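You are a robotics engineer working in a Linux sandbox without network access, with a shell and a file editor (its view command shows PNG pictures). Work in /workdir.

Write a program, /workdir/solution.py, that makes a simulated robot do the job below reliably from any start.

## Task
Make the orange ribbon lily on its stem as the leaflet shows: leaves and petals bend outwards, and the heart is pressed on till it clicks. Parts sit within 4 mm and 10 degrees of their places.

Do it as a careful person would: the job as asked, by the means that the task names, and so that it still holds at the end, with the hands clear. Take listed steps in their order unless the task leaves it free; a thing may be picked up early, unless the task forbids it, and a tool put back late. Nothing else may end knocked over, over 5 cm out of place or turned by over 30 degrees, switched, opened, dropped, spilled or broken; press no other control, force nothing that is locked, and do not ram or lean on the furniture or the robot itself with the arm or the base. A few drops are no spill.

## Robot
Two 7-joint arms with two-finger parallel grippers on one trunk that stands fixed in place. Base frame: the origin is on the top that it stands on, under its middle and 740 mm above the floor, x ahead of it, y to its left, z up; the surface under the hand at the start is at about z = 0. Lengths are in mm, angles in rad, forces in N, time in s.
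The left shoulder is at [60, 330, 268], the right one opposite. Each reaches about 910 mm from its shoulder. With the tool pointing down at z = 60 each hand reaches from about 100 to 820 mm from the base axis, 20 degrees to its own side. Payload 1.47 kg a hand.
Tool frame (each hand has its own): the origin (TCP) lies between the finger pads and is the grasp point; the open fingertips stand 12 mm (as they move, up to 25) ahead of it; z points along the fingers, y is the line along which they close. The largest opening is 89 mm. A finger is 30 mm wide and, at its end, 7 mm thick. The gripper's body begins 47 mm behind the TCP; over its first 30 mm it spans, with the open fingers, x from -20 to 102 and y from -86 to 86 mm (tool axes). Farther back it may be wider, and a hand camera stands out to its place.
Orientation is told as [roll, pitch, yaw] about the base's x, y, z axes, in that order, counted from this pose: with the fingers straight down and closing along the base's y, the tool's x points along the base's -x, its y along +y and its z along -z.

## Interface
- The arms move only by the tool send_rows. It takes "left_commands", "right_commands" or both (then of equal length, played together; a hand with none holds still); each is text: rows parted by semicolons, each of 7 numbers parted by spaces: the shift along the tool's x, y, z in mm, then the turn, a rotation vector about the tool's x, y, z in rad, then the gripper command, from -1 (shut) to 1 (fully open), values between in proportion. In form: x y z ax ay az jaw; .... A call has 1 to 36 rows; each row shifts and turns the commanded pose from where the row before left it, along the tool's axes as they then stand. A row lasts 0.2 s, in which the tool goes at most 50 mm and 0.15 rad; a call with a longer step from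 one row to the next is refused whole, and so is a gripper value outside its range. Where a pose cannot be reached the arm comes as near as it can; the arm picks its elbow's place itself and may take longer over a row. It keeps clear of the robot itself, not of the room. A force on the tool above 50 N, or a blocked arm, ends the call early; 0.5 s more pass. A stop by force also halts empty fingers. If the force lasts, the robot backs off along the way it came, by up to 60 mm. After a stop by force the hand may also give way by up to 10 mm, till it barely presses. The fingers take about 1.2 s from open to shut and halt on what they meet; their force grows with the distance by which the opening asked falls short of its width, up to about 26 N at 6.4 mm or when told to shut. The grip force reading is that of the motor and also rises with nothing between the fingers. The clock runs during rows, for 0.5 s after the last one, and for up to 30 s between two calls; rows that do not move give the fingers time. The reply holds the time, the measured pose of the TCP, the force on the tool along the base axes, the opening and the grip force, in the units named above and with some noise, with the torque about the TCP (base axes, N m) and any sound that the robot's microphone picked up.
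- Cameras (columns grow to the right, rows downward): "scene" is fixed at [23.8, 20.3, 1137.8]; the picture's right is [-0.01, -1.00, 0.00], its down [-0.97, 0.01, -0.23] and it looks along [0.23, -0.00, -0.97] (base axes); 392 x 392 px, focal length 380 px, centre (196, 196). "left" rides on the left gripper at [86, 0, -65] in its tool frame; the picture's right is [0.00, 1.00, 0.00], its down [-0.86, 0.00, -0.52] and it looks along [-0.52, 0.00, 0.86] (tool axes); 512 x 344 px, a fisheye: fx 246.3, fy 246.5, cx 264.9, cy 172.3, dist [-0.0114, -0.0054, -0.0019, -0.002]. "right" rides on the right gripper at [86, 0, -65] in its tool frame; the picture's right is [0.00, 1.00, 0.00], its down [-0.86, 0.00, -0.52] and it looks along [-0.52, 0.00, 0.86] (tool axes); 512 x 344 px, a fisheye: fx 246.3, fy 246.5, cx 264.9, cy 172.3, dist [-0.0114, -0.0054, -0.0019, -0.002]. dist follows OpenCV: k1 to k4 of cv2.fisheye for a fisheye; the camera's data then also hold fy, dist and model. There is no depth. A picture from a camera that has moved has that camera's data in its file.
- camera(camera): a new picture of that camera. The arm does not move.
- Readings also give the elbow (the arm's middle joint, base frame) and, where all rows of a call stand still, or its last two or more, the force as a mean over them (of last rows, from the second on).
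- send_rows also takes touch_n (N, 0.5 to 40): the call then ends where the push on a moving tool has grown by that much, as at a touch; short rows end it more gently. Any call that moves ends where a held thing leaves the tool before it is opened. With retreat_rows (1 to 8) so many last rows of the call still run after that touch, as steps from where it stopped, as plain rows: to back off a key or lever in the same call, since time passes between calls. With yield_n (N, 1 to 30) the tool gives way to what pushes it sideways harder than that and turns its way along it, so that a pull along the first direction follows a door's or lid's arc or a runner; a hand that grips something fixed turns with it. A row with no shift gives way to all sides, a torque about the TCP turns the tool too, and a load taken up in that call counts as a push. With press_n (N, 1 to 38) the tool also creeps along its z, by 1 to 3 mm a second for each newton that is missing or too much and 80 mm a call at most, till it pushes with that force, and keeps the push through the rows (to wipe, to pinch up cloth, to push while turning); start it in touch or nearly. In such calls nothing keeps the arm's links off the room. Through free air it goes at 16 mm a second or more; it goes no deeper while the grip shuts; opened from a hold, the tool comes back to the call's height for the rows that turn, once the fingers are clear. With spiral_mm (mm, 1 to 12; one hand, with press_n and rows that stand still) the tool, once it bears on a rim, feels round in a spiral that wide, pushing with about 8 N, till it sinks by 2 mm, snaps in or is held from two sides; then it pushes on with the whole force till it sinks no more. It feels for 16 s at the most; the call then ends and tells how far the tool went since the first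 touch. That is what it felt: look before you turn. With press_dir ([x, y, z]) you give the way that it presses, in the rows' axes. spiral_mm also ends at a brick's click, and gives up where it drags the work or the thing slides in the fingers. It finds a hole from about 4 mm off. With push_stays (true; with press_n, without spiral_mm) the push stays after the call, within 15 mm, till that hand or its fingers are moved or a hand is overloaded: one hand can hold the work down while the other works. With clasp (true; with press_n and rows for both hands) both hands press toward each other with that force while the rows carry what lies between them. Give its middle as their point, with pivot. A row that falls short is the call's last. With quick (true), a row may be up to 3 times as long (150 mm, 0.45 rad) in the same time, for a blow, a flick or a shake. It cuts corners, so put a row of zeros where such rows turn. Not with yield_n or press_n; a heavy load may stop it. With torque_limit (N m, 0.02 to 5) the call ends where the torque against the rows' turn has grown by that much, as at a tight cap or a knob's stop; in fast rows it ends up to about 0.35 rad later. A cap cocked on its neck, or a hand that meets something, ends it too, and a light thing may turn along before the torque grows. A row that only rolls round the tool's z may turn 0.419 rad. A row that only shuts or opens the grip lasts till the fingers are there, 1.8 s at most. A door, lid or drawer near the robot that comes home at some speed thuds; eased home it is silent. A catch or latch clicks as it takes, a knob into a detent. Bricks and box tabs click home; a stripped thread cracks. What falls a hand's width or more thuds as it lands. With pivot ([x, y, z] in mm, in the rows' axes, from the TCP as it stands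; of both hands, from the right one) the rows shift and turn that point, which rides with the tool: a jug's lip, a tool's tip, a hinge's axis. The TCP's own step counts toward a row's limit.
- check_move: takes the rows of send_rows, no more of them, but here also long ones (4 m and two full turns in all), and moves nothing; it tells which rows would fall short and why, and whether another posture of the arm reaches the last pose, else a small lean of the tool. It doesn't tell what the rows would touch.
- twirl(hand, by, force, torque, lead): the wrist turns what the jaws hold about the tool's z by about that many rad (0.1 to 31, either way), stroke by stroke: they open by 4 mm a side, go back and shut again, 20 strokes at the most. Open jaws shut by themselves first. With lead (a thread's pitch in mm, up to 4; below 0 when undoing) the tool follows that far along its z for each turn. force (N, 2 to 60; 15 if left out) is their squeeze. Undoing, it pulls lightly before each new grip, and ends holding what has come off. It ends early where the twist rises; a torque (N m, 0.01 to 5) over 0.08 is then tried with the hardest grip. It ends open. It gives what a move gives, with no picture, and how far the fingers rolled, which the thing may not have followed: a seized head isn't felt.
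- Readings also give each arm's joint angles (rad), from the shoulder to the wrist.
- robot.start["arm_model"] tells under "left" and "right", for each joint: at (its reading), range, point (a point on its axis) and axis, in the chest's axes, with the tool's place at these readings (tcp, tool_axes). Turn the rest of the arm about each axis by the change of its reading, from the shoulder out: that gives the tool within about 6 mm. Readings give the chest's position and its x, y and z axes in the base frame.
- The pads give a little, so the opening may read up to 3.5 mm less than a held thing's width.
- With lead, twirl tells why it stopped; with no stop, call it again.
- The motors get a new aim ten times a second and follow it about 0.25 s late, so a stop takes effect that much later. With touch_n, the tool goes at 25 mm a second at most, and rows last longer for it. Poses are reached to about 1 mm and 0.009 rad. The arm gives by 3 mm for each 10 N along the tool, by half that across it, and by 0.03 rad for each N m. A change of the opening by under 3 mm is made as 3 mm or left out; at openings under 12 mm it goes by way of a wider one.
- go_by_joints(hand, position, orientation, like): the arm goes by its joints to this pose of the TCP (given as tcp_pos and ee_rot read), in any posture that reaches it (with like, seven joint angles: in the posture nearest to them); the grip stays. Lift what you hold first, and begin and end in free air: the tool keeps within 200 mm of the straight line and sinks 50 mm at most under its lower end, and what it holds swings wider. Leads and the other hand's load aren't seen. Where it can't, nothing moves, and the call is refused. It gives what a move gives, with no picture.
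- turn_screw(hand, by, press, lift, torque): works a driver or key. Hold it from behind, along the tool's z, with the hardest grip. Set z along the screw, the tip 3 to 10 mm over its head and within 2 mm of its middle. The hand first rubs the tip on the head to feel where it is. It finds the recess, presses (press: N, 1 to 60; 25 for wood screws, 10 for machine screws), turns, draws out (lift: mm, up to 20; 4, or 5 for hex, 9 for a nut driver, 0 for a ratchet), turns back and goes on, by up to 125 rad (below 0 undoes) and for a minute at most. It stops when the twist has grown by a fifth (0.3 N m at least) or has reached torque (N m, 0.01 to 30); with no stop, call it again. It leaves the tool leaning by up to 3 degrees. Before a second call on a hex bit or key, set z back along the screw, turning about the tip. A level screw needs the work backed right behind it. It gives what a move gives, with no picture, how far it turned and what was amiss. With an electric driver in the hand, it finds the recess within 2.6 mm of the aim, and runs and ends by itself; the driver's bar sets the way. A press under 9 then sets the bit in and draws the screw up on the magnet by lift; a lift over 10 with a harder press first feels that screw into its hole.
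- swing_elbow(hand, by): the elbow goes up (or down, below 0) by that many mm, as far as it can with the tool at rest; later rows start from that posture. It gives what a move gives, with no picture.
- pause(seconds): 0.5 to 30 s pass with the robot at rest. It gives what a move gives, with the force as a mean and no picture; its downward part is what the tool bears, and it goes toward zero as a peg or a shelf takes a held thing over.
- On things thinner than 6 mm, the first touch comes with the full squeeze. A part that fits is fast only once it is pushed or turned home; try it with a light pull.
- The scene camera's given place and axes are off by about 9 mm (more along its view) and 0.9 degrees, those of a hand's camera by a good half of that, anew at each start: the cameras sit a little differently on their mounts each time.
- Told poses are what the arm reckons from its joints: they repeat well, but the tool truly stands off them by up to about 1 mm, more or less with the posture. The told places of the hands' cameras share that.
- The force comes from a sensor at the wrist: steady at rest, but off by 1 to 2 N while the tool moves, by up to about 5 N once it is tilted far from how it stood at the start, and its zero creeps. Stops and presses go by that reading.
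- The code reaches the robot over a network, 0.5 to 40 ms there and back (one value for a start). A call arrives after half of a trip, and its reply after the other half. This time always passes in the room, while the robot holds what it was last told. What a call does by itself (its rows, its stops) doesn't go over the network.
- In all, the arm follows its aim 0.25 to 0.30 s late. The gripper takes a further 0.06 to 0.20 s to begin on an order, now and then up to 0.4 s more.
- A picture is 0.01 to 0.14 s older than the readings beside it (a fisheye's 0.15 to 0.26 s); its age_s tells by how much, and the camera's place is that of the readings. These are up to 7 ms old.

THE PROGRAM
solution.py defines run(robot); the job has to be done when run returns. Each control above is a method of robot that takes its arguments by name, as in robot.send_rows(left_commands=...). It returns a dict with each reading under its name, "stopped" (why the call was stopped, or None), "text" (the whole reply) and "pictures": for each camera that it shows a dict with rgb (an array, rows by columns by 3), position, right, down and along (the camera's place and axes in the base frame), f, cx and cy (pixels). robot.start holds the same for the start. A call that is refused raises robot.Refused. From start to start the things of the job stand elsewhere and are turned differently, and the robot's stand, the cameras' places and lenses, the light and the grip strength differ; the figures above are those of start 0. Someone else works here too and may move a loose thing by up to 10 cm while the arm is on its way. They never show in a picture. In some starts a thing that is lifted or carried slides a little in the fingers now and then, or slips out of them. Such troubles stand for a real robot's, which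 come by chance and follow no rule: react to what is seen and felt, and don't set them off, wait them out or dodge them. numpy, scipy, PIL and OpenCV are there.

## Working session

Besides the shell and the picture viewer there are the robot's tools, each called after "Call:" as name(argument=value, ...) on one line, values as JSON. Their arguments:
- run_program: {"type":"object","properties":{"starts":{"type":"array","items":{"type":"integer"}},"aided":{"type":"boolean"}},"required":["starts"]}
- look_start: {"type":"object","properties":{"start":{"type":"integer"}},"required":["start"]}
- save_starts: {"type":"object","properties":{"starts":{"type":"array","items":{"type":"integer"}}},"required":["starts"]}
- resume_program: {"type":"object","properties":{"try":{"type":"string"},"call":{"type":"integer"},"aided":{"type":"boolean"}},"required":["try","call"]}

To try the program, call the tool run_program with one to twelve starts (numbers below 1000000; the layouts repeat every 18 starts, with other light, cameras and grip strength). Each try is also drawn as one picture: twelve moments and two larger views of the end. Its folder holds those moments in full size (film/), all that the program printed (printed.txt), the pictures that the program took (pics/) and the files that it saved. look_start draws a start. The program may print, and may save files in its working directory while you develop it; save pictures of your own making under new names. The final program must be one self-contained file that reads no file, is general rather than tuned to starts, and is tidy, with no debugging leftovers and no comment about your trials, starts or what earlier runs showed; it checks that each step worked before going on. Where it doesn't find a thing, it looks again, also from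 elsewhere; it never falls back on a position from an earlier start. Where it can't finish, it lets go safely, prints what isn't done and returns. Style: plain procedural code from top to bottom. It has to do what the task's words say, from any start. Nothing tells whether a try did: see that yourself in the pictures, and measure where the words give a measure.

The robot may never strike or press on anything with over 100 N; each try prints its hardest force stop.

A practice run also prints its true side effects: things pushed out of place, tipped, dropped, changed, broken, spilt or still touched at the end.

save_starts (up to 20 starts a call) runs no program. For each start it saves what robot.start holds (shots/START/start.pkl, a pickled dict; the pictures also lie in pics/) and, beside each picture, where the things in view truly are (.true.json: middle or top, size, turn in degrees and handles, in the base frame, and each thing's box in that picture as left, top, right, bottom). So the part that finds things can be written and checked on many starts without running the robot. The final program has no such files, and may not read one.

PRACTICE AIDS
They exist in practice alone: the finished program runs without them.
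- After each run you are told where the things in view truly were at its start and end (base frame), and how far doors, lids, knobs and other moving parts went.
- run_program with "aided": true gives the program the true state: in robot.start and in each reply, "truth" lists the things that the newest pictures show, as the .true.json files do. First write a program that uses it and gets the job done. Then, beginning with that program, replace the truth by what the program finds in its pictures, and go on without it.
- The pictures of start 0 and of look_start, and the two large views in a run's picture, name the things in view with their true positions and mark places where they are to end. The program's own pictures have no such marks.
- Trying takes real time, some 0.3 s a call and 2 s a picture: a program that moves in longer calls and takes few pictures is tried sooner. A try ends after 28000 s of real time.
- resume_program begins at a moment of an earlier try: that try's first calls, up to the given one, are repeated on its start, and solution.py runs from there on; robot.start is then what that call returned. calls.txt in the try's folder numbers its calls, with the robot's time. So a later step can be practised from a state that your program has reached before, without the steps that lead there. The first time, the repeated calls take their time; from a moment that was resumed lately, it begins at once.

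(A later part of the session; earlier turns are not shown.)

```bash
cd /workdir && cat src/m_hands.py
```

```text
# ---------------------------------------------------------------- taking parts

def force(hand):
    return reading(hand, "mean force" if f"{hand}_mean force" in STATE["reply"] else "force")


def refit(part, views, reach=0):
    """Measure a part anew, or find it within reach of where it was; tell whether the pictures show it."""
    kind, centre = part["kind"], sample_points(part).mean(0)
    standing = neighbours(centre, part)
    best = best_fit([thing_at(kind, part["T"])], views, (8, 5, 3, 2, 1.5), FREE, standing)
    if kind in RINGS:
        best = best_fit([best_ring(best, views, standing)], views, (2, 1.5), FREE, standing)
    if best["support"] < 0.8:
        rivals = [identify(views, centre, [kind], standing)]
        for pivot, spread in itertools.product((centre, apply(part["T"], TAB * Z)), np.linspace(0.05, 0.35, 20)):
            shift, rotation = STATE["chance"].normal(0, 1, (2, 3))
            rivals.append(thing_at(kind, pose(pivot + 1.5 * shift, turn(spread * rotation)) @ pose(-pivot) @ part["T"]))
        best_fit(rivals, views, (10, 7, 5, 3), FREE, standing)
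        best = best_fit([best, *sorted(rivals, key=merit_of)[-4:]], views, (5, 3, 2, 1.5), FREE, standing)
    if best["support"] < 0.6:
        best = max(best, identify(views, centre, [kind], standing, stray=25), key=merit_of)
    if best["support"] < 0.6 and reach:
        known = [thing for thing in THINGS if thing is not part]
        best = max([best, *find_parts(views, [kind], known, np.maximum(centre - reach, (-50, -900, 0)), centre + reach)], key=merit_of)
    if DEBUG: note('   refit', part['kind'], round(best['support'], 2), np.array(gap(best['T'], part['T'])), middle_of(best)); shot('refit', views, [best], standing)
    if best["support"] > 0.6:
        part["T"] = frame(best["T"][:3, 3], best["T"][:3, 2], part["T"][:3, 0]) if kind == "heart" else best["T"]
    return best["support"] > 0.6


def look_round(hand, points, distance, elevations, count, handy=None, earlier=()):
    """Pictures of these points from so many more sides."""
    views = list(earlier)
    set_opening(hand, FULL_OPENING)
    for _ in range(count):
        view = look_at(hand, points, distance, elevations, views, handy)
        views += [view] if view else []
    return views


def follow_racks(views, point):
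    """Measure anew the racks near a point, and move the parts in their slots along."""
    for rack in [thing for thing in THINGS if thing["kind"] in RACK_SLOTS and solid_distance(point, [thing["kind"]]) < 50]:
        found = best_fit([dict(rack)], views, (14, 10, 7, 5, 3, 2, 1.5), FLAT, neighbours(point, rack))
        if DEBUG: note('   rack', round(found['support'], 2), (found['T'] - rack['T'])[:3, 3])
        if found["support"] > 0.5:
            change = shifted(found["T"], (rack["T"] - found["T"])[2, 3] * Z) @ inverse(rack["T"])
            for thing in [thing for thing in THINGS if thing is rack or solid_distance(thing["T"][:3, 3], [rack["kind"]]) < -1]:
                thing["T"] = change @ thing["T"]
            mark_solids()
        STATE["stale"] |= found["support"] < 0.3


def follow_neighbours(views, part):
    """Measure anew the loose parts round a part, forget those that are gone, and enter those that have turned up."""
    centre = sample_points(part).mean(0)
    for near in [thing for thing in neighbours(centre, part) if thing["kind"] in PARTS and not thing["home"]]:
        if np.linalg.norm(sample_points(near) - centre, axis=1).min() < 70:
            found = best_fit([dict(near)], views, (8, 5, 3, 2, 1.5), FREE, neighbours(centre, near))
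            if DEBUG: note('   neighbour', near['kind'], round(found['support'], 2), round(found['sought']), np.array(gap(found['T'], near['T'])))
            if found["support"] > 0.6:
                near["T"] = grounded(found)[0]
            elif found["support"] < 0.5 and found["sought"] > 100:
                THINGS[:] = [thing for thing in THINGS if thing is not near]
    enter_parts(views, missing([*at_home(), part]), centre - 80, centre + 80, failures=1)


def search_flower(kind, hands):
    """Look closely into the flower's head, from the sides and from above, for a petal that has fallen there."""
    head, views = the("pot")["T"][:3, 3] + np.outer((150, 185, 210), Z), []
    for hand in hands:
        park(other(hand))
        views = look_round(hand, head, 175, (35, 45), 5 - len(hands), earlier=views)
        views = look_round(hand, head, 175, (62, 75), 3 - len(hands), earlier=views)
    views = [dict(view, slack=1.0) for view in views]
    if len(views) < 3 or not register(views):
        return None
    for petal in [thing for thing in at_home() if "petal" in thing["kind"]]:
        found = occupant(petal["kind"], petal["seat"], views, petal)
        petal["T"] = found["T"] if found["support"] > 0.5 else petal["T"]
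    return find_lodged(kind, views)


def examine(hand, part, handy):
    """Look at a loose part closely, and level the hand's frame on what the part rests on."""
    if lodged(part):
        found = search_flower(part["kind"], [hand])
        part["T"], STATE["stale"] = (found or part)["T"], not found
        return bool(found)
    overhung = solid_distance(middle_of(part), ["flower"]) < 40
    distance, elevations = (205, (25, 40, 55)) if overhung else (175, (45, 60, 75))
    views = look_round(hand, sample_points(part), distance, elevations, 3, handy)
    if len(views) > 1:
        follow_racks(views, middle_of(part))
    if len(views) < 2 or STATE["stale"] or not refit(part, views, 130):
        STATE["stale"] = True
        return False
    part["T"], above = grounded(part)
    STATE[hand]["shift"] = STATE[hand]["shift"] - above * Z
    follow_neighbours([dict(view, camera=shifted(view["camera"], -above * Z)) for view in views], part)
    if DEBUG: note('   above', round(above, 2))
    return True


def still_there(hand, thing, limit):
    """Check with one more picture that a thing is within a limit of where it was."""
    check, view = dict(thing), dict(look(hand), slack=0.01)
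    standing = [near for near in neighbours(middle_of(thing), thing) if not near["home"] or thing["kind"] != "flower"]
    seen = fit([check], [view], (5, 4, 3, 2), [(1, 1, 1, 2, 2, 2)], standing)
    if DEBUG: note('   still there', thing['kind'], round(support(seen), 2), seen.sum((0, 1)), (check['T'] - thing['T'])[:3, 3])
    return seen[..., 1].sum() < 60 or support(seen) > 0.4 and gap(check["T"], thing["T"])[0] < limit


def reach_for(part, planner):
    """Go to the start of the best grasp to which there is a way, and return its plan."""
    for _ in range(4):
        plan = planner()
        if DEBUG: note('   plan', plan and (plan['hand'], 'seat' in plan, round(plan['cost'], 1), round(plan['width'], 1), (part['T'] @ plan['tool'])[:3, 2]))
        if not plan or go(plan["hand"], way_out(part["T"] @ plan["tool"]), (part["T"] @ plan["tool"],)):
            return plan
    return None


def grip(plan, part):
    """Shut the fingers on a part as planned; tell whether they hold something."""
    hand, tool = plan["hand"], part["T"] @ plan["tool"]
    set_opening(hand, plan["opening"])
    rest = STATE[hand]["rest"] = force(hand)
    if not still_there(hand, part, 3) or not move(hand, way_out(tool, 4), step=10, touch_n=5):
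        move(hand, way_out(tool))
        return False
    for back in (2.5, 1.5, 0.5, 0):
        step = np.round((way_out(tool, back) - tool_now(hand))[:3, 3])
        move(hand, shifted(aim(hand), step))
        if np.linalg.norm(force(hand) - rest) > 1.5:
            if DEBUG: note('   touched', back, force(hand) - rest)
            move(hand, shifted(aim(hand), -np.round(aim(hand)[:3, 2])))
            break
    if DEBUG: note('   at grasp', (tool_now(hand) - tool)[:3, 3], force(hand) - rest, reading(hand, 'opening'), plan['opening'])
    STATE[hand]["opening"] = 0.0
    move(hand, still=7)
    if DEBUG: note('   gripped', force(hand) - rest, reading(hand, 'opening'), round(plan['width'], 1), reading(hand, 'gripper_force'))
    if reading(hand, "opening") < 0.5:
        set_opening(hand, plan["opening"])
        move(hand, way_out(tool))
        return False
    held = inverse(plan["tool"])
    if part["kind"] in BLADES and 1.5 < reading(hand, "opening") < 5 and apply(plan["tool"], fingertip(0) * Z)[2] < 20:
        # The jaws have turned the flat foot square to themselves.
        foot, face = apply(held, TAB * Z), held[:3, 0] * np.sign(held[1, 0])
        held = pose(foot * (1, 0, 1), turn(unit(np.cross(face, Y)) * np.arccos(face[1]))) @ pose(-foot) @ held
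    STATE[hand].update(load=(part, held), sure="seat" in plan and abs(reading(hand, "opening") - plan["width"]) < 2.5)
    return True


def let_go(hand):
    """Open the fingers a little and draw them back."""
    opening = parted(STATE[hand]["load"][0]["kind"], reading(hand, "opening"))
    STATE[hand]["load"] = None
    set_opening(hand, opening)
    if DEBUG: note('   released', force(hand) - STATE[hand]['rest'], reading(hand, 'opening'))
    move(hand, way_out(aim(hand), 12), way_out(aim(hand)), step=12)


def lift(hand, way_up):
    """Lift a part that has just been gripped, and tell whether it came along. One that holds fast is not forced."""
    start = aim(hand)
    for height in (6, 12, 35):
        move(hand, shifted(start, height * way_up), step=height / 3)
        if DEBUG and abs((force(hand) - STATE[hand]['rest'])[2]) > 1: note('   lifting', height, force(hand) - STATE[hand]['rest'])
        if STATE[hand]["load"] and (force(hand) - STATE[hand]["rest"])[2] < -2.5:
            if DEBUG: note('   HOLDS FAST', height, force(hand) - STATE[hand]['rest'])
            STATE["held fast"] += 1
            move(hand, start, step=5)
            let_go(hand)
            return False
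    return bool(STATE[hand]["load"])


def pick_up(part):
    """Look at a loose part and lift it; return the hand that holds it, or None."""
    plan = plan_pick(part, HANDS)
    hand = plan["hand"] if plan else HANDS[int(middle_of(part)[1] < 0)]
    park(other(hand))
    if not examine(hand, part, part["T"] @ plan["tool"] if plan else None):
        return None
    for seat in seats_for(part["kind"]):
        if in_seat(part, seat):
            part.update(home=True, seat=seat)
            return None
    plan = reach_for(part, lambda: plan_pick(part, [hand]))
    if not plan:
        if middle_of(part)[2] < 70 and not in_slot(part):
            slide_clear(hand, part)
        return None
    way_up = part["T"][:3, 2] if in_slot(part) else Z
    return hand if grip(plan, part) and lift(hand, way_up) else None


def slide_clear(hand, part):
    """Slide a part that is too hemmed in for the fingers into the open, with the shut fingertips."""
    plan = plan_slide(part, hand)
    if not plan:
        return
    set_opening(hand, 0)
    if go(hand, way_out(plan["tool"]), (plan["tool"],)):
        press = dict(press_n=2.5, press_dir=(-Z @ plan["tool"][:3, :3]).tolist())
        move(hand, plan["tool"], step=10, touch_n=3)
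        move(hand, still=4, **press)
        if DEBUG: note('   sliding', plan['way'], plan['tool'][:3, 3], plan['tool'][:3, 2], tool_now(hand)[:3, 3] - plan['tool'][:3, 3], force(hand))
        move(hand, shifted(tool_now(hand), plan["way"]), step=4, **press)
        if DEBUG: note('   slid', tool_now(hand)[:3, 3] - plan['tool'][:3, 3], force(hand))
        move(hand, way_out(shifted(tool_now(hand), -5 * unit(plan["way"]))), step=15)
        part["T"] = shifted(part["T"], 40 * unit(plan["way"]))


def lay_down(hand):
    """Put the held part down on a free spot of the top, if there is a way to one."""
    part, grip = STATE[hand]["load"]
    spots = level_grid(0, 20).reshape(-1, 3)
    spots = spots[box_distance(spots * (1, side(hand), 1), (140, -100, -1), (560, 560, 1)) < 0]
    room = np.minimum(solid_distance(spots + Z, set(SOLIDS) - {"table"}),
                      cKDTree([middle_of(thing) for thing in THINGS if thing is not part]).query(spots)[0] - 35)
    options = []
    for k in np.argsort(STATE["chance"].random(len(spots)) * 10 - np.minimum(room, 90))[:12]:
        for yaw, lean in itertools.product(range(0, 360, 45), (-30, 0, 30)):
            tool = spin(Z, yaw) @ spin(Y, lean) @ pose(R=DOWN)
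            points = apply(tool @ grip, part["shape"]["points"])
            height = 2 - min(points[:, 2].min(), apply(tool, gripper_points(30))[:, 2].min())
            tool = shifted(tool, spots[k] - points.mean(0) * (1, 1, 0) + height * Z)
            options.append(dict(tool=tool, cost=(points[:, 2].mean() + height) / 5 - min(room[k], 90) / 20))
    cramps = cramp(clearance(column(options, "tool"), 40, in_the_way(hand)))
    options = sorted((dict(option, cost=option["cost"] + cost) for option, cost in zip(options, cramps)), key=cost_of)
    for _ in range(8):
        plan = handiest(options, [hand], dict(T=pose()))
        options = [option for option in options if plan and gap(option["tool"], plan["tool"])[0] > 40]
        if plan and go(hand, shifted(plan["tool"], 40 * Z), (plan["tool"],)):
            move(hand, plan["tool"], step=10, touch_n=4)
            if DEBUG: note('   laid down', middle_of(part))
            STATE[hand]["load"] = None
            set_opening(hand, max(reading(hand, "opening") + 12, 25))
            move(hand, way_out(aim(hand), 60), step=15)
            return


def show_part(hand):
    """Hold a part out, and let the other hand's camera measure how it sits in the fingers; tell whether that worked."""
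    part = STATE[hand]["load"][0]
    if not any(go(hand, T) for T in plan_meeting(hand)[:3]) or not STATE[hand]["load"]:
        return False
    views = look_round(other(hand), sample_points(part), 175, (0, 20, 40, 60), 3)
    STATE[hand]["sure"] = len(views) > 1 and refit(part, views)
    STATE[hand]["load"] = part, inverse(tool_now(hand)) @ part["T"]
    return STATE[hand]["sure"]


def hand_over(hand):
    """Let the other hand take the held part so that it can be put in; tell whether it did."""
    part = STATE[hand]["load"][0]
    options = placings(part, pickings(part, GRASPS[part["kind"]], hand))
    plan = reach_for(part, lambda: handiest(options, [other(hand)], part))
    if DEBUG: note('   take over', reading(hand, 'opening'), plan and (round(plan['cost'], 1), round(plan['width'], 1), (part['T'] @ plan['tool'])[:3, 2]))
    if not plan or not grip(plan, part):
        return False
    let_go(hand)
    return True


# ---------------------------------------------------------------- putting parts in

# Where to feel for a hole, one after the other: x and y in mm, and the turn in degrees.
FEELS = ((0, 0, 0), (0.7, 0, 0), (-0.7, 0, 0), (0, 0.7, 0), (0, -0.7, 0),
         (0.8, 0.8, 2), (-0.8, -0.8, 2), (0.8, -0.8, -2), (-0.8, 0.8, -2))


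def move_flower(change):
    for thing in at_home():
        thing["T"] = change @ thing["T"]
    mark_solids()


def register(views, *standing):
    """Measure the whole flower anew, and settle the cameras on it; tell whether their pictures show it."""
< truncated lines 287-312 >
... the same pictures; tell whether they show both."""
    base = seat["base"]
    found = [dict(part), dict(base, focus=seat["local"][:3, 3] + seat["depth"] * Z)]
    gives = [HELD, (0.2, 0.2, 1, 2, 2, 2) if base["kind"] == "pot" else (1, 1, 2, 2, 2, 2)]
    standing = neighbours(place_of(seat)[:3, 3], part, base)
    part_shown, seat_shown = map(support, fit(found, [dict(view) for view in views], (4, 3, 2, 1.5, 1.5), gives, standing))
    if DEBUG: note('   measure', len(views), round(part_shown, 2), round(seat_shown, 2), 'part', (found[0]['T'] - part['T'])[:3, 3], round(gap(found[0]['T'], part['T'])[1], 1), 'seat', (found[1]['T'] @ seat['local'] - place_of(seat))[:3, 3], round(gap(found[1]['T'], base['T'])[1], 1)); shot('measure', views, found, standing, part['T'][:3, 3])
    if part_shown < 0.5 or seat_shown < 0.3:
        return False
    move_flower(found[1]["T"] @ inverse(base["T"]) if base["kind"] == "pot" else pose((found[1]["T"] - base["T"])[:3, 3]))
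    part["T"], base["T"] = found[0]["T"], found[1]["T"]
    return True


def tilted_hearts(heart):
    """The heart tilted to all sides about its bud, by which the fingers hold it."""
    bud = heart["T"] @ pose(BALL_MIDDLE * Z)
    return [thing_at("heart", bud @ spin(Z, way) @ spin(X, tilt) @ spin(Z, -way) @ pose(-BALL_MIDDLE * Z))
            for tilt in (6, 12, 20) for way in range(0, 360, 60)]


def watch(hand, seat):
    """Let both cameras measure how the held part stands to its seat; tell whether that worked."""
    part, sides = STATE[hand]["load"][0], []
    points = np.array([part["T"][:3, 3], apply(part["T"], 12 * Z), place_of(seat)[:3, 3] + seat["depth"] * Z])
    for fewest in (2, 1):
        sides = look_round(other(hand), points, 200, (20, 35, 50, 65), 2, earlier=sides)
        views = [dict(view, slack=1.0) for view in sides] + [look(hand)]
        if len(sides) < fewest or not register(views, part):
            continue
        standing = neighbours(points[0], part)
        found = best_fit([dict(part)], views, (10, 7, 5, 3, 2, 1.5), HELD, standing)
        found = best_fit([found, *tilted_hearts(found)], views, (5, 4, 3, 2, 1.5), HELD, standing) if part["kind"] == "heart" else found
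        if DEBUG: note('   held', round(found['support'], 2), (found['T'] - part['T'])[:3, 3], round(gap(found['T'], part['T'])[1], 1))
        part["T"] = found["T"]
        if found["support"] < 0.62:
            refit(part, views)
        STATE[hand]["sure"] = measure(part, seat, views)
        if STATE[hand]["sure"]:
            STATE[hand]["load"] = part, inverse(tool_now(hand)) @ part["T"]
            return True
        carry(hand)
    return False


def has_room(hand, seat):
    """Tell whether the held part, as it now sits in the fingers, can go straight into its seat; the other arm makes way."""
    part, grip = STATE[hand]["load"]
    tool = place_of(seat) @ inverse(grip)
    distance, angle = gap(part["T"], shifted(place_of(seat), seat["hover"]))
    options = [option for option in placings_now(hand, -0.2) if gap(place_of(option["seat"]), place_of(seat))[1] < 1]
    if DEBUG and not (options and distance < 20 and angle < 20): note('   no room with this grip', len(options), distance, angle)
    if not options or distance > 20 or angle > 20 or not reachable(hand, tool):
        return False
    balls, radii = arm_balls(hand, joints_now(hand)[None])
    swept = balls + np.array([(0, 0, 0), (tool - aim(hand))[:3, 3], (way_out(tool) - aim(hand))[:3, 3]])[:, None]
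    return ball_gaps(swept, radii, *arm_balls(other(hand), joints_now(other(hand))[None])).min() > 20 or park(other(hand))


def trim(hand, point, goal, upright):
    """Bring a point of the tool frame right over a goal. The arm steps by whole millimetres, so tilts do the rest."""
    tilts = np.radians(list(itertools.product((0, -0.5, 0.5), repeat=3)))
    for _ in range(6):
        tool = tool_now(hand)
        error = goal - apply(tool, point)
        if np.linalg.norm(error[:2]) < 0.22:
            break
        rest = error - np.cross(tilts, tool[:3, :3] @ point)
        steps = np.round(rest)
        askew = np.degrees(np.linalg.norm(tilts + turn_vector(tool[:3, :3] @ upright.T), axis=1))
        k = np.argmin(np.linalg.norm((rest - steps)[:, :2], axis=1) + 0.04 * askew ** 2 + 0.02 * np.count_nonzero(tilts, 1))
        move(hand, pose(aim(hand)[:3, 3] + steps[k] * (1, 1, 0), turn(tilts[k]) @ aim(hand)[:3, :3]))


def insert(hand, seat):
    """Lower the held part into its seat by feel; tell whether it went all the way."""
    part, grip = STATE[hand]["load"]
    if not move(hand, shifted(place_of(seat) @ inverse(grip), (seat["depth"] + 3) * Z), step=10):
        return False
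    rest = force(hand)
    floor, deep_enough = (1, seat["short"] + 1) if seat["short"] else (-2.5, 2.2)
    for x, y, yaw in FEELS:
        goal = place_of(seat) @ pose((x, y, (part["T"] - place_of(seat))[2, 3])) @ spin(Z, yaw)
        if yaw:
            move(hand, goal @ inverse(grip))
        trim(hand, grip[:3, 3], goal[:3, 3], (goal @ inverse(grip))[:3, :3])
        if DEBUG: trace = []
        for _ in range(60):
            height, push = (part["T"] - place_of(seat))[2, 3], force(hand) - rest
            if DEBUG: trace.append(np.r_[apply(inverse(place_of(seat)), part['T'][:3, 3]), push @ place_of(seat)[:3, :3]])
            astray = np.linalg.norm((part["T"] - place_of(seat))[:2, 3]) > 2.5
            if push[2] > 2.5 or height < floor or astray or not STATE[hand]["load"]:
                break
            aside = np.linalg.norm(push[:2]) > 1.5
            move(hand, shifted(aim(hand), np.round(unit(push * (1, 1, 0))) if aside else -Z))
        if DEBUG: note('   feel', x, y, yaw, len(trace), '|'.join(' '.join(f'{v:.1f}' for v in t) for k, t in enumerate(trace) if k == 0 or np.abs(t[3:]).max() > 0.7 or k == len(trace) - 1))
        if astray or height > seat["depth"] + 1.7 or not STATE[hand]["load"]:
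            return False
        if height < deep_enough:
            break
        move(hand, shifted(aim(hand), 2 * Z))
    if seat["short"] and push[2] > 1:
        move(hand, shifted(aim(hand), 2 * Z))
    if DEBUG: note('   before release', (part['T'] - place_of(seat))[:3, 3], force(hand) - rest, reading(hand, 'opening')); STATE[hand]['rest'] = rest
    return height < deep_enough and bool(STATE[hand]["load"])


def occupant(kind, seat, views, *but):
    """The part that the pictures show in a seat; it has no support if it is found beside it."""
    leaning = [thing_at(kind, place_of(seat) @ pose(5 * Z) @ spin(Y, lean) @ pose(-5 * Z)) for lean in ((0, 4) if kind in BLADES else (0,))]
    standing = neighbours(place_of(seat)[:3, 3], *but)
    found = best_fit(leaning, [dict(view, slack=0.3) for view in views], (4, 3, 2, 1.5), (4, 4, 4, 1, 1, 2), standing)
    if DEBUG: note('   occupant', kind, round(found['support'], 2), round(found['sought']), in_seat(found, seat), apply(inverse(place_of(seat)), found['T'][:3, 3]), np.degrees(turn_vector(place_of(seat)[:3, :3].T @ found['T'][:3, :3])))
    return dict(found, seat=seat, support=found["support"] * in_seat(found, seat))


def sits(part, seat, hand):
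    """Check with both cameras that a part that has been let go sits in its seat."""
    views = [look(other(hand)), look(hand)]
    for second_look, enough in ((False, 0.55), (True, 0.45 if part["kind"] in BLADES else 0.3)):
        if second_look:
            park(hand)
            views = look_round(other(hand), sample_points(part), 200, (20, 35, 50, 65), 3)
        views = [dict(view, slack=1.0) for view in views]
        part["T"] = place_of(seat)
        register(views, part)
        found = occupant(part["kind"], seat, views, part)
        if DEBUG: shot('sits', views, [found], neighbours(middle_of(part), part))
        if found["support"] > enough and (second_look or found["sought"] > 70):
            part["T"] = found["T"]
            return True
    return False


def put_in(hand, seat):
    """Carry the held part over its seat, put it in and let go; tell whether it came to letting go."""
    part, grip = STATE[hand]["load"]
    tool = place_of(seat) @ inverse(grip)
    hover = shifted(tool, seat["hover"])
    STATE["clicked"] &= part["kind"] != "heart"
    if not go(hand, shifted(hover, 60 * Z), (hover, tool)) or not STATE[hand]["load"]:
        return False
    if not (still_there(hand, whole_flower(), 6) and move(hand, hover, step=20, touch_n=5) and STATE[hand]["load"]
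            and watch(hand, seat) and has_room(hand, seat) and insert(hand, seat)):
        move(hand, shifted(aim(hand), (hover[2, 3] + 60 - aim(hand)[2, 3]) * Z), step=10, touch_n=6)
        follow_flower(other(hand))
        return False
    let_go(hand)
    part.update(home=sits(part, seat, hand), seat=seat)
    return True


def press_home(heart):
    """Press the heart on with the shut fingertips till it clicks."""
    top = the("small ring")["T"][:3, 3] + (RING_HEIGHT + 2 + BALL_MIDDLE + BALL_RADIUS) * Z
    tools = np.array([pose(top + fingertip(0) * Z) @ spin(Z, yaw) @ pose(R=DOWN) for yaw in range(0, 360, 15)])
    cost = cramp(clearance(lifted(tools, -4 * Z), 0, neighbours(top, heart))) + whims(heart, len(tools))
    plan = handiest([dict(tool=tools[k], cost=cost[k]) for k in np.argsort(cost)], HANDS, dict(T=pose()))
    if not plan:
        return
    hand, tool = plan["hand"], plan["tool"]
    park(other(hand))
    if not go(hand, shifted(tool, 60 * Z), (tool,)):
        return
    set_opening(hand, 0)
    if still_there(hand, whole_flower(), 4) and move(hand, shifted(tool, 5 * Z), step=10, touch_n=5):
        rest = force(hand)
        for _ in range(35):
            move(hand, shifted(aim(hand), np.round((tool - tool_now(hand))[:3, 3]) * (1, 1, 0) - Z))
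            if DEBUG: note('   press', (tool_now(hand) - tool)[:3, 3], force(hand) - rest, STATE['clicked'])
            if STATE["clicked"] or (force(hand) - rest)[2] > 35 or (tool_now(hand) - tool)[2, 3] < -7:
                break
    move(hand, shifted(tool, 60 * Z), step=10)
    if not STATE["clicked"]:
        follow_flower(hand)
        # After a second press in vain the heart counts as loose, so it is looked at closely and, if need be, set anew.
        seated = not heart.get("pressed") and sits(heart, heart["seat"], hand)
        heart.update(home=seated, pressed=seated, failures=heart["failures"] + 1)


def install(part):
    """One attempt to get a part from where it is into a seat."""
    hand, last_chance = pick_up(part), part["failures"] + 3
    for _ in range(7):
        if not hand or not STATE[hand]["load"] or STATE["stale"]:
            break
        placing = STATE[hand]["sure"] and handiest(placings_now(hand), [hand])
        if DEBUG: note('   holding', hand, reading(hand, 'opening'), STATE[hand]['sure'], placing and round(placing['cost'], 1))
        if placing and part["failures"] <= last_chance:
            park(other(hand))
            if put_in(hand, placing["seat"]):
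                break
            part["failures"] += 1
        elif part["failures"] >= last_chance:
            break
        elif show_part(hand) and hand_over(hand):
            hand = other(hand)
        else:
            part["failures"] += 1


# ---------------------------------------------------------------- the job

def inspect():
    """Look at the flower from all round, note which seats are taken and what has fallen on it; tell whether the seats
    are as they were thought to be."""
    seated, views = at_home(), []
    for hand in HANDS:
        park(other(hand))
        views += look_round(hand, np.array([middle_of(thing) for thing in seated]), 250, (15, 35, 55), 3)
    views = [dict(view, slack=1.0) for view in views]
    if not register(views):
        STATE["stale"] = True
        return False
    for part in seated:
        if part["kind"] in BLADES:
            found = occupant(part["kind"], part["seat"], views, part)
            part["home"] = found["support"] > 0.38 or found["sought"] < 60
    if DEBUG: shot('inspect', views, seated[1:], [the('pot')])
    for kind in missing(at_home())[:1]:
        for seat in seats_for(kind)[:None if kind in BLADES else 1]:
            found = occupant(kind, seat, views)
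            if found["support"] > 0.55:
                THINGS.append(dict(found, home=True))
    enter_parts(views, missing(THINGS), the("pot")["T"][:3, 3] - 120, the("pot")["T"][:3, 3] + (120, 120, 230), failures=1)
    return all(thing["home"] for thing in seated) and len(at_home()) == len(seated)


def take_stock():
    """Look the whole top over again, and find the flower and the loose parts anew."""
    if DEBUG: note('STOCK')
    for hand in HANDS:
        set_opening(hand, FULL_OPENING)
    views = survey(320, 1)
    racks = find_racks(views)
    STATE["stale"] = not find_flower(views)
    for last in (False, True):
        THINGS[:] = at_home() + racks
        mark_solids()
        enter_parts(views, missing(THINGS), -np.inf, np.inf, failures=1)
        if last or STATE["stale"] or inspect():
            break
    for kind in missing(at_home())[:1]:
        if "petal" in kind and kind in missing(THINGS) and not STATE["stale"]:
            THINGS.extend(filter(None, [search_flower(kind, HANDS)]))


def still_to_do():
    return missing(at_home()) + ["press the heart home"] * (not STATE["clicked"]) + ["check the flower"] * (not STATE["checked"])


def work():
    """Do the next step again and again, till all is done or nothing has come of many attempts."""
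    fewest, attempts = len(still_to_do()), 0
    while still_to_do() and attempts < 20 and STATE["held fast"] < 8:
        to_do = still_to_do()
        if DEBUG: progress(to_do)
        loose = [thing for thing in THINGS if thing["kind"] == to_do[0] and not thing["home"]]
        holders = [hand for hand in HANDS if STATE[hand]["load"]]
        if holders:
            park(other(holders[0]))
            lay_down(holders[0])
        elif STATE["stale"] or to_do[0] in PARTS and not loose:
            take_stock()
        elif loose:
            part = min(loose, key=lambda thing: thing["failures"] + 0.5 * in_slot(thing))
            if DEBUG: note('PART', part['kind'], middle_of(part), 'slot' if in_slot(part) else '', part['failures'])
            install(part)
            part["failures"] += 1
        elif not STATE["clicked"]:
            press_home(the("heart"))
        else:
            STATE["checked"] = inspect()
        attempts = 0 if len(still_to_do()) < fewest else attempts + 1
        fewest = min(fewest, len(still_to_do()))
        STATE["stale"] |= attempts % 6 == 5


def run(robot):
    begin(robot)
    build_shapes()
    build_grasps()
    try:
        if get_bearings():
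            work()
    except robot.Refused as refusal:
        print(f"The robot refused a call: {refusal}")
    for hand in HANDS:
        if STATE[hand]["load"]:
            lay_down(hand)
        park(hand)
    print("Not done: " + ", ".join(still_to_do()) if still_to_do() else "The lily is finished.")
```

```bash
cd /workdir && cat src/e_arms.py src/f_room.py src/l_survey.py; cat q20.py; cat l2.sh
```

```text
# ---------------------------------------------------------------- the arms' joints and bulk

ARMS = {}
TRUNK, ELBOW, WRIST, GRIPPER = 7, 8, 12, 16


def read_arms(start):
    chest = np.array(start["chest position"], float)
    for hand in HANDS:
        told = start["arm_model"][hand]
        ARMS[hand] = dict(at=np.array(told["at"]), range=np.array(told["range"]), axis=unit(np.array(told["axis"])),
                          point=np.array(told["point"]) + chest,
                          tool=frame(np.array(told["tcp"]) + chest, told["tool_axes"][2], told["tool_axes"][0]))


def link_motions(hand, joints):
    """For many postures, how each link has turned and shifted since the start."""
    arm = ARMS[hand]
    R, p = np.eye(3)[None], np.zeros((1, 3))
    motions = []
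    for axis, point, angle in zip(arm["axis"], arm["point"], (joints - arm["at"]).T):
        step = turn(angle[:, None] * axis)
        R, p = R @ step, p + times(R, point - step @ point)
        motions.append((R, p))
    return motions


def cone_turns(axis, a, b, cosine):
    """Both turns about the axis after which the scalar product of a and b has this value."""
    along_a, along_b = np.sum(a * axis, -1), np.sum(b * axis, -1)
    size = np.linalg.norm(np.cross(axis, a), axis=-1) * np.linalg.norm(np.cross(axis, b), axis=-1)
    with np.errstate(invalid="ignore"):
        spread = np.arccos((cosine - along_a * along_b) / (size + 1e-12))
    middle = angle_about(axis, a, b)
    return np.concatenate([middle + spread, middle - spread])


def postures(hand, T):
    """The joint angles that put the tool at T, in closed form for a fan of angles of the last joint."""
    arm = ARMS[hand]
    a, p = arm["axis"], arm["point"]
    G = T @ inverse(arm["tool"])
    t7 = np.linspace(*arm["range"][6], 90) - arm["at"][6]
    R6 = G[:3, :3] @ turn(-t7[:, None] * a[6])
    reach = apply(G, p[6]) + R6 @ (p[4] - p[6]) - p[1]
    fore, upper = p[4] - p[3], p[1] - p[3]
    t4 = cone_turns(a[3], fore, upper, (fore @ fore + upper @ upper - np.sum(reach ** 2, 1)) / 2)
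    keep = np.flatnonzero(np.isfinite(t4))
    t4, t7, R6, reach = t4[keep], t7[keep % 90], R6[keep % 90], unit(reach[keep % 90])
    if not len(keep):
        return np.zeros((0, 7))
    R4 = turn(t4[:, None] * a[3])
    bent = unit(R4 @ fore - upper)
    normal = unit(np.cross(bent, reach))
    R3 = turn(normal * angle_about(normal, bent, reach)[:, None])
    swing = cone_turns(reach, times(R3, R4 @ a[4]), R6 @ a[5], 0.0)
    keep = np.flatnonzero(np.isfinite(swing))
    if not len(keep):
        return np.zeros((0, 7))
    rows = keep % len(t4)
    R3 = turn(reach[rows] * swing[keep, None]) @ R3[rows]
    wrist = (R3 @ R4[rows]).transpose(0, 2, 1) @ R6[rows]
    t5 = angle_about(a[4], a[5], wrist @ a[5])
    t6 = -angle_about(a[5], a[4], a[4] @ wrist)
    t2 = np.nan_to_num(cone_turns(a[1], a[2], a[0], R3 @ a[2] @ a[0]))
    R3, R2 = np.concatenate([R3, R3]), turn(t2[:, None] * a[1])
    t1 = angle_about(a[0], R2 @ a[2], R3 @ a[2])
    t3 = -angle_about(a[2], a[0] @ R2, a[0] @ R3)
    joints = np.column_stack([t1, t2, t3, np.tile(np.column_stack([t4[rows], t5, t6, t7[rows]]), (2, 1))])
    joints = (joints + arm["at"] + np.pi) % (2 * np.pi) - np.pi
    return joints[np.all((joints > arm["range"][:, 0]) & (joints < arm["range"][:, 1]), 1)]


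def tool_poses(hand, joints):
    R, p = link_motions(hand, joints)[6]
    T = np.tile(np.eye(4), (len(joints), 1, 1))
    T[:, :3, :3], T[:, :3, 3] = R, p
    return T @ ARMS[hand]["tool"]


def hand_balls(opening):
    y, tip = opening / 2, fingertip(opening)
    balls = [((0, 0, -247), 62), ((0, 0, -190), 58), ((0, 0, -135), 58), ((-45, 0, -98), 28), ((55, 0, -115), 40),
             ((91, 0, -78), 33)]
    finger = [((0, 24, -95), 45), ((3, 28, -62), 35), ((0, y + 30, tip - 66), 22), ((0, y + 10, tip - 50), 22),
              ((0, y + 5, tip - 26), 18), ((8, y + 4, tip - 8), 12), ((-8, y + 4, tip - 8), 12)]
    return balls + finger + [((x, -y, z), radius) for (x, y, z), radius in finger]


def arm_balls(hand, joints):
    """Centres and radii of balls that cover the arm from its foot to the fingertips and the load, for many postures."""
    arm = ARMS[hand]
    shoulder, upper, elbow, wrist = arm["point"][1:5]
    forearm = arm["axis"][4] * np.sign(arm["axis"][4] @ (wrist - elbow))
    rise = arm["axis"][2] * np.sign(arm["axis"][2] @ (elbow - shoulder))
    balls = [(0, shoulder * (1, 1, share), 70) for share in (0.1, 0.4, 0.7)]
    balls += [(1, shoulder + rise * along, 75) for along in (0, 90, 180, 270)] + [(2, elbow, 90)]
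    balls += [(3, wrist - forearm * back, radius) for back, radius in ((300, 70), (230, 60), (160, 55), (90, 60), (0, 70))]
    carried = hand_balls(STATE[hand]["opening"])
    if STATE[hand]["load"]:
        part, grip = STATE[hand]["load"]
        carried = hand_balls(reading(hand, "opening")) + [(p, 9) for p in apply(grip, part["shape"]["beads"])]
    balls += [(6, apply(arm["tool"], p), radius) for p, radius in carried]
    links, points, radii = map(np.array, zip(*balls))
    R, p = (np.stack(np.broadcast_arrays(*motion), 1)[:, links] for motion in zip(*link_motions(hand, joints)))
    return times(R, points) + p, radii.astype(float)


# ---------------------------------------------------------------- room to move

SOLIDS = {}
FOLDED = 2.86  # With the elbow bent farther than this the forearm comes near the shoulder.
FIXED = ("stand", "pole", "camera", "left flange", "left foot", "right flange", "right foot")


def box_distance(points, low, high):
    """Distance from a box, negative inside it."""
    beyond = np.maximum(np.subtract(low, points), np.subtract(points, high))
    return np.linalg.norm(np.maximum(beyond, 0), axis=-1) + np.minimum(beyond.max(-1), 0)


def solid_distance(points, names=None):
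    """Distance from the nearest solid. Solids are boxes, or upright cylinders round a box where they have a radius."""
    nearest = np.full(points.shape[:-1], np.inf)
    for name in SOLIDS if names is None else names:
        T, low, high, radius = SOLIDS[name]
        local = apply(inverse(T), points)
        if radius:
            flat = box_distance(local[..., :2], low[:2], high[:2])
            local, low, high = np.stack([flat, local[..., 2]], -1), (-1000, low[2]), (radius, high[2])
        nearest = np.minimum(nearest, box_distance(local, low, high))
    return nearest


def set_up_room(start):
    """What is there before anything has been seen: the top, the robot's mounts, and a layer not yet looked into."""
    SOLIDS.clear()
    SOLIDS["table"] = pose(), (-2000, -2000, -100), (2000, 2000, 0), 0
    SOLIDS["stand"] = pose(), (-100, 0, 0), (0, 0, 110), 60
    SOLIDS["pole"] = pose(), (-150, -35, 0), (15, 35, 1200), 0
    SOLIDS["camera"] = pose(start["pictures"]["scene"]["position"]), (-90, -90, -40), (90, 90, 100), 0
    for hand in HANDS:
        foot = pose(ARMS[hand]["point"][1] * (1, 1, 0))
        SOLIDS[f"{hand} flange"] = foot, (0, 0, 0), (0, 0, 14), 65
        SOLIDS[f"{hand} foot"] = foot, (0, 0, 0), (0, 0, 150), 48
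    SOLIDS["unknown"] = pose(), (170, -2000, 0), (2000, 2000, 200), 0


def ball_gaps(centres, radii, others, other_radii):
    """For each posture, the least gap between two sets of balls."""
    squares = (np.sum(centres ** 2, -1)[..., None] + np.sum(others ** 2, -1)[:, None]
               - 2 * centres @ others.transpose(0, 2, 1))
    return (np.sqrt(np.maximum(squares, 0)) - radii[:, None] - other_radii).min((1, 2))


def arm_room(hand, joints, last=None, alone=False, obstacles=None):
    """For many postures, the room of the arm's balls up to a last one: to the solids, the other arm (taken as parked
    if this one is to work alone) and a tree of obstacle points, and to the arm itself."""
    centres, radii = arm_balls(hand, joints)
    others, other_radii = arm_balls(other(hand), (STATE[other(hand)]["resting"] if alone else joints_now(other(hand)))[None])
    moving = slice(TRUNK - 2, last)
    distance = solid_distance(centres[:, moving], [name for name in SOLIDS if hand not in name and name != "flower"])
    if obstacles is not None:
        distance = np.minimum(distance, obstacles.query(centres[:, moving], distance_upper_bound=130)[0])
    elif "flower" in SOLIDS:
        links = slice(WRIST + 1 - moving.start)
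        distance[:, links] = np.minimum(distance[:, links], solid_distance(centres[:, moving][:, links], ["flower"]))
    mutual = ball_gaps(centres[:, moving], radii[moving], others, other_radii + 12)
    own = ball_gaps(centres[:, WRIST:], radii[WRIST:], centres[:, :TRUNK], radii[:TRUNK])
    return np.minimum((distance - radii[moving]).min(1), mutual), own


def joint_slack(hand, joints):
    limits = ARMS[hand]["range"]
    return np.minimum(joints - limits[:, 0], limits[:, 1] - joints).min(1)


def resting_pose(hand):
    return pose((360, 600 * side(hand), 380), turn(Z * 0.7 * side(hand)) @ DOWN)


def resting_posture(hand):
    """The posture of a parked arm, with its elbow high and out of the other arm's way."""
    joints = postures(hand, resting_pose(hand))
    elbows = arm_balls(hand, joints)[0][:, ELBOW - 1]
    return joints[np.argmax(elbows @ (0, 0.3 * side(hand), 1) + 300 * np.minimum(joint_slack(hand, joints), 0.4))]


def good_postures(hand, T, alone=False):
    """The postures for a tool pose that keep the arm clear, with their costs, the best first."""
    joints = postures(hand, T)
    if not len(joints):
        return joints, np.zeros(0)
    slack, (room, own) = joint_slack(hand, joints), arm_room(hand, joints, GRIPPER, alone)
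    centres = arm_balls(hand, joints)[0]
    across = np.maximum(0, 80 - side(hand) * centres[:, TRUNK:GRIPPER, 1]).mean(1)
    cost = (2 - centres[:, ELBOW - 1, 2] / 300 + across / 40 + 10 * np.maximum(0, 0.35 - slack)
            + np.maximum(0, 50 - own) / 15 + np.maximum(0, 40 - room) / 10 + 0.2 * np.abs(joints[:, 2])
            + 0.5 * np.maximum(0, abs(joints[:, 4]) - 1.5) + 0.3 * np.maximum(0, np.abs(joints[:, 0]) - 1.8)
            + 4 * np.maximum(0, 0.75 - joints[:, 3]) + 5 * np.maximum(0, -0.85 - joints[:, [1, 5]]).sum(1)
            + 8 * np.maximum(0, joints[:, 3] - FOLDED + 0.2) + 25 * np.maximum(0, joints[:, 3] - FOLDED))
    order = [k for k in np.argsort(cost) if room[k] > 8 and own[k] > -5 and slack[k] > 0.08]
    return joints[order], cost[order]


# ---------------------------------------------------------------- looking the table over

# Where each hand looks from: x, y towards its own side, its turn, and how steeply the camera looks down.
LOOKOUTS = ((420, 70, 0, 55), (400, 60, 170, 70), (250, 120, -10, 85), (330, 250, -90, 60), (430, 220, 45, 60),
            (400, 330, 0, 75), (400, 360, 175, 75), (330, 430, 90, 70), (370, 600, 0, 80), (330, 600, -90, 65),
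            (290, 620, 170, 75), (180, 640, 90, 80))


def survey(height, stray):
    """Pictures of the whole top from both hands; with stray, from other spots than before."""
    views = []
    for hand in HANDS:
        park(other(hand))
        for x, y, yaw, steepness in LOOKOUTS + stray * STATE["chance"].uniform(-1, 1, (len(LOOKOUTS), 4)) * (60, 50, 30, 8):
            R = turn(Z * np.radians(yaw * side(hand))) @ turn(Y * np.radians(steepness - 59)) @ DOWN
            if go(hand, pose((x, y * side(hand), height), R)):
                views.append(look(hand))
    return views


def get_bearings():
    """Calibrate the cameras and find the pot, the racks, the furniture and the parts; tell whether the pot was found."""
    views = survey(290, 0)
    spots = calibrate(views)
    for hand in HANDS:
        find_fingers(hand, [view for view in views if view["hand"] == hand])
    for last_look in (False, False, True):
        pot, racks = find_pot(views), find_racks(views)
        if last_look or pot and len(racks) == len(RACK_SLOTS):
            break
        views = survey(320, 1)
    if not pot:
        return False
    THINGS.extend([pot, *racks])
    level = np.mean([thing["T"][2, 3] for thing in THINGS]) * Z
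    for hand in HANDS:
        STATE[hand]["shift"] = STATE[hand]["shift"] - level
    for thing in THINGS:
        thing["T"] = shifted(thing["T"], -level)
    for view in views:
        settle(view)
    find_furniture(views, spots - level)
    mark_solids()
    enter_parts(views, PARTS, -np.inf, (np.inf, np.inf, 70))
    find_clutter(spots - level)
    del SOLIDS["unknown"]
    return True
from cpl import *
S=pickle.load(open('runs/039_start57/swings.pkl','rb'))
cp(39,57,1537)
print('pot',the('pot')['T'][:3,3])
n=0
for k,s in enumerate(S):
    if s[3] is None: continue
    T=tool_poses(s[0],np.array(s[1:4]))
    miss=np.linalg.norm(T[1,:3,3]-T[2,:3,3])
    if miss>8 and n<9:
        n+=1; h=s[0]; STATE['reply'][other(h)+'_joint angles']=list(s[4])
        c,r=arm_balls(h,s[3][None]); c2,r2=arm_balls(other(h),s[4][None])
        off=np.abs(np.linspace(s[1],s[2],40)-s[3]).max(1).min()
        print(k,h,s[1],s[2],s[3],'off line',round(off,2)); print('     tcp',T[0,:3,3].round(),T[1,:3,3].round(),T[2,:3,3].round(),T[2,:3,2],'other',ball_gaps(c,r,c2,r2).round(),{m:int((solid_distance(c[0,TRUNK:],[m])-r[TRUNK:]).min()) for m in SOLIDS if (solid_distance(c[0,TRUNK:],[m])-r[TRUNK:]).min()<30})
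for d in $(ls -d runs/0* | tail -$1); do echo == $d; grep -v "occupant\|REFUSED\|register\|heap\|feel\|released\|before rel\|   rack\|above\|neighbour" $d/log.txt | sed 's/np.float64//g;s/array//g;s/  */ /g' | cut -c1-130 | awk '/SLIPPED/{f=1} f' | head -${2:-45}; done
```

```bash
cd /workdir && ls runs/039_start57 runs/039_start57/film; ls runs/039_start57/pics | tail -60 | tr '\n' ' '; awk '$1>=1440 && $1<=1560' runs/039_start57/calls.txt | cut -c1-150 | head -130
```

```text
runs/039_start57:
calls.txt
cp
film
film.png
log.txt
pics
printed.txt
shots
solution.py
swings.pkl

runs/039_start57/film:
00_2172s.png
01_2289s.png
02_2410s.png
03_2539s.png
04_2673s.png
05_2816s.png
06_2816s.png
07_2966s.png
08_3123s.png
09_3288s.png
10_3462s.png
11_3510s.png
2034_left.json 2034_left.png 2037_left.json 2037_left.png 2040_left.json 2040_left.png 2043_left.json 2043_left.png 2046_left.json 2046_left.png 2049_left.json 2049_left.png 2052_left.json 2052_left.png 2055_left.json 2055_left.png 2058_left.json 2058_left.png 2061_left.json 2061_left.png 2064_left.json 2064_left.png 2067_left.json 2067_left.png 2072_right.json 2072_right.png 2075_right.json 2075_right.png 2078_right.json 2078_right.png 2081_right.json 2081_right.png 2084_right.json 2084_right.png 2087_right.json 2087_right.png 2090_right.json 2090_right.png 2093_right.json 2093_right.png 2096_right.json 2096_right.png 2099_right.json 2099_right.png 2102_right.json 2102_right.png 2106_right.json 2106_right.png 2116_left.json 2116_left.png 2121_left.json 2121_left.png 2124_left.json 2124_left.png 2131_right.json 2131_right.png 2134_right.json 2134_right.png 2138_right.json 2138_right.png 1440 2302.4 s camera
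1441 2328.5 s go_by_joints
1442 2330.3 s go_by_joints
1443 2331.5 s send_rows
1444 2332.9 s send_rows
1445 2335.4 s go_by_joints
1446 2336.6 s send_rows
1447 2336.6 s camera
1448 2341.6 s go_by_joints
1449 2343.9 s go_by_joints
1450 2345.1 s send_rows
1451 2345.1 s camera
1452 2347.9 s go_by_joints
1453 2349.6 s go_by_joints
1454 2350.7 s send_rows
1455 2350.7 s camera
1456 2353.4 s go_by_joints
1457 2354.6 s send_rows
1458 2354.6 s camera
1459 2356.0 s send_rows
1460 2357.9 s go_by_joints
1461 2359.1 s send_rows
1462 2359.1 s camera
1463 2361.3 s go_by_joints
1464 2362.5 s send_rows
1465 2362.5 s camera
1466 2385.5 s go_by_joints
1467 2386.7 s send_rows
1468 2386.7 s check_move
1469 2388.7 s send_rows
1470 2388.7 s camera
1471 2391.4 s send_rows
1472 2392.6 s send_rows
1473 2393.7 s send_rows
1474 2394.9 s send_rows
1475 2396.1 s send_rows
1476 2398.7 s send_rows
1477 2400.2 s send_rows
1478 2401.6 s send_rows
1479 2403.0 s send_rows
1480 2405.0 s send_rows
1481 2406.4 s go_by_joints
1482 2408.3 s go_by_joints
1483 2410.4 s go_by_joints
1484 2411.6 s send_rows
1485 2413.0 s send_rows
1486 2420.4 s go_by_joints
1487 2421.8 s send_rows
1488 2421.8 s camera
1489 2424.1 s send_rows
1490 2427.2 s go_by_joints
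1491 2428.4 s send_rows
1492 2428.4 s camera
1493 2430.9 s go_by_joints
1494 2432.1 s send_rows
1495 2432.1 s camera
1496 2437.5 s check_move
1497 2438.7 s send_rows
1498 2440.1 s send_rows
1499 2442.1 s go_by_joints
1500 2443.2 s send_rows
1501 2443.2 s camera
1502 2446.3 s go_by_joints
1503 2447.5 s send_rows
1504 2447.5 s camera
1505 2449.7 s send_rows
1506 2452.2 s go_by_joints
1507 2453.1 s go_by_joints
1508 2454.5 s send_rows
1509 2454.5 s camera
1510 2458.1 s send_rows
1511 2463.9 s go_by_joints
1512 2465.4 s go_by_joints
1513 2466.5 s go_by_joints
1514 2468.8 s go_by_joints
1515 2470.5 s go_by_joints
1516 2472.9 s go_by_joints
1517 2474.5 s send_rows
1518 2475.9 s send_rows
1519 2478.8 s send_rows
1520 2480.1 s go_by_joints
1521 2481.2 s go_by_joints
1522 2482.3 s send_rows
1523 2482.3 s camera
1524 2487.1 s go_by_joints
1525 2488.5 s send_rows
1526 2488.5 s camera
1527 2489.5 s check_move
1528 2491.7 s send_rows
1529 2491.7 s camera
1530 2502.1 s go_by_joints
1531 2503.3 s send_rows
1532 2505.9 s go_by_joints
1533 2507.1 s send_rows
1534 2507.1 s check_move
1535 2509.7 s send_rows
1536 2511.5 s send_rows
1537 2513.5 s send_rows
1538 2522.1 s send_rows
1539 2525.8 s go_by_joints
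1540 2528.1 s go_by_joints
1541 2530.3 s go_by_joints
1542 2532.1 s go_by_joints
1543 2533.3 s send_rows
1544 2533.3 s camera
1545 2535.2 s go_by_joints
1546 2539.5 s go_by_joints
1547 2540.6 s send_rows
1548 2540.7 s camera
1549 2546.1 s go_by_joints
1550 2547.2 s go_by_joints
1551 2548.4 s send_rows
1552 2548.4 s camera
1553 2557.4 s go_by_joints
1554 2560.3 s go_by_joints
1555 2565.3 s go_by_joints
1556 2567.5 s go_by_joints
1557 2571.1 s go_by_joints
1558 2573.8 s go_by_joints
1559 2575.3 s go_by_joints
1560 2576.5 s send_rows
```

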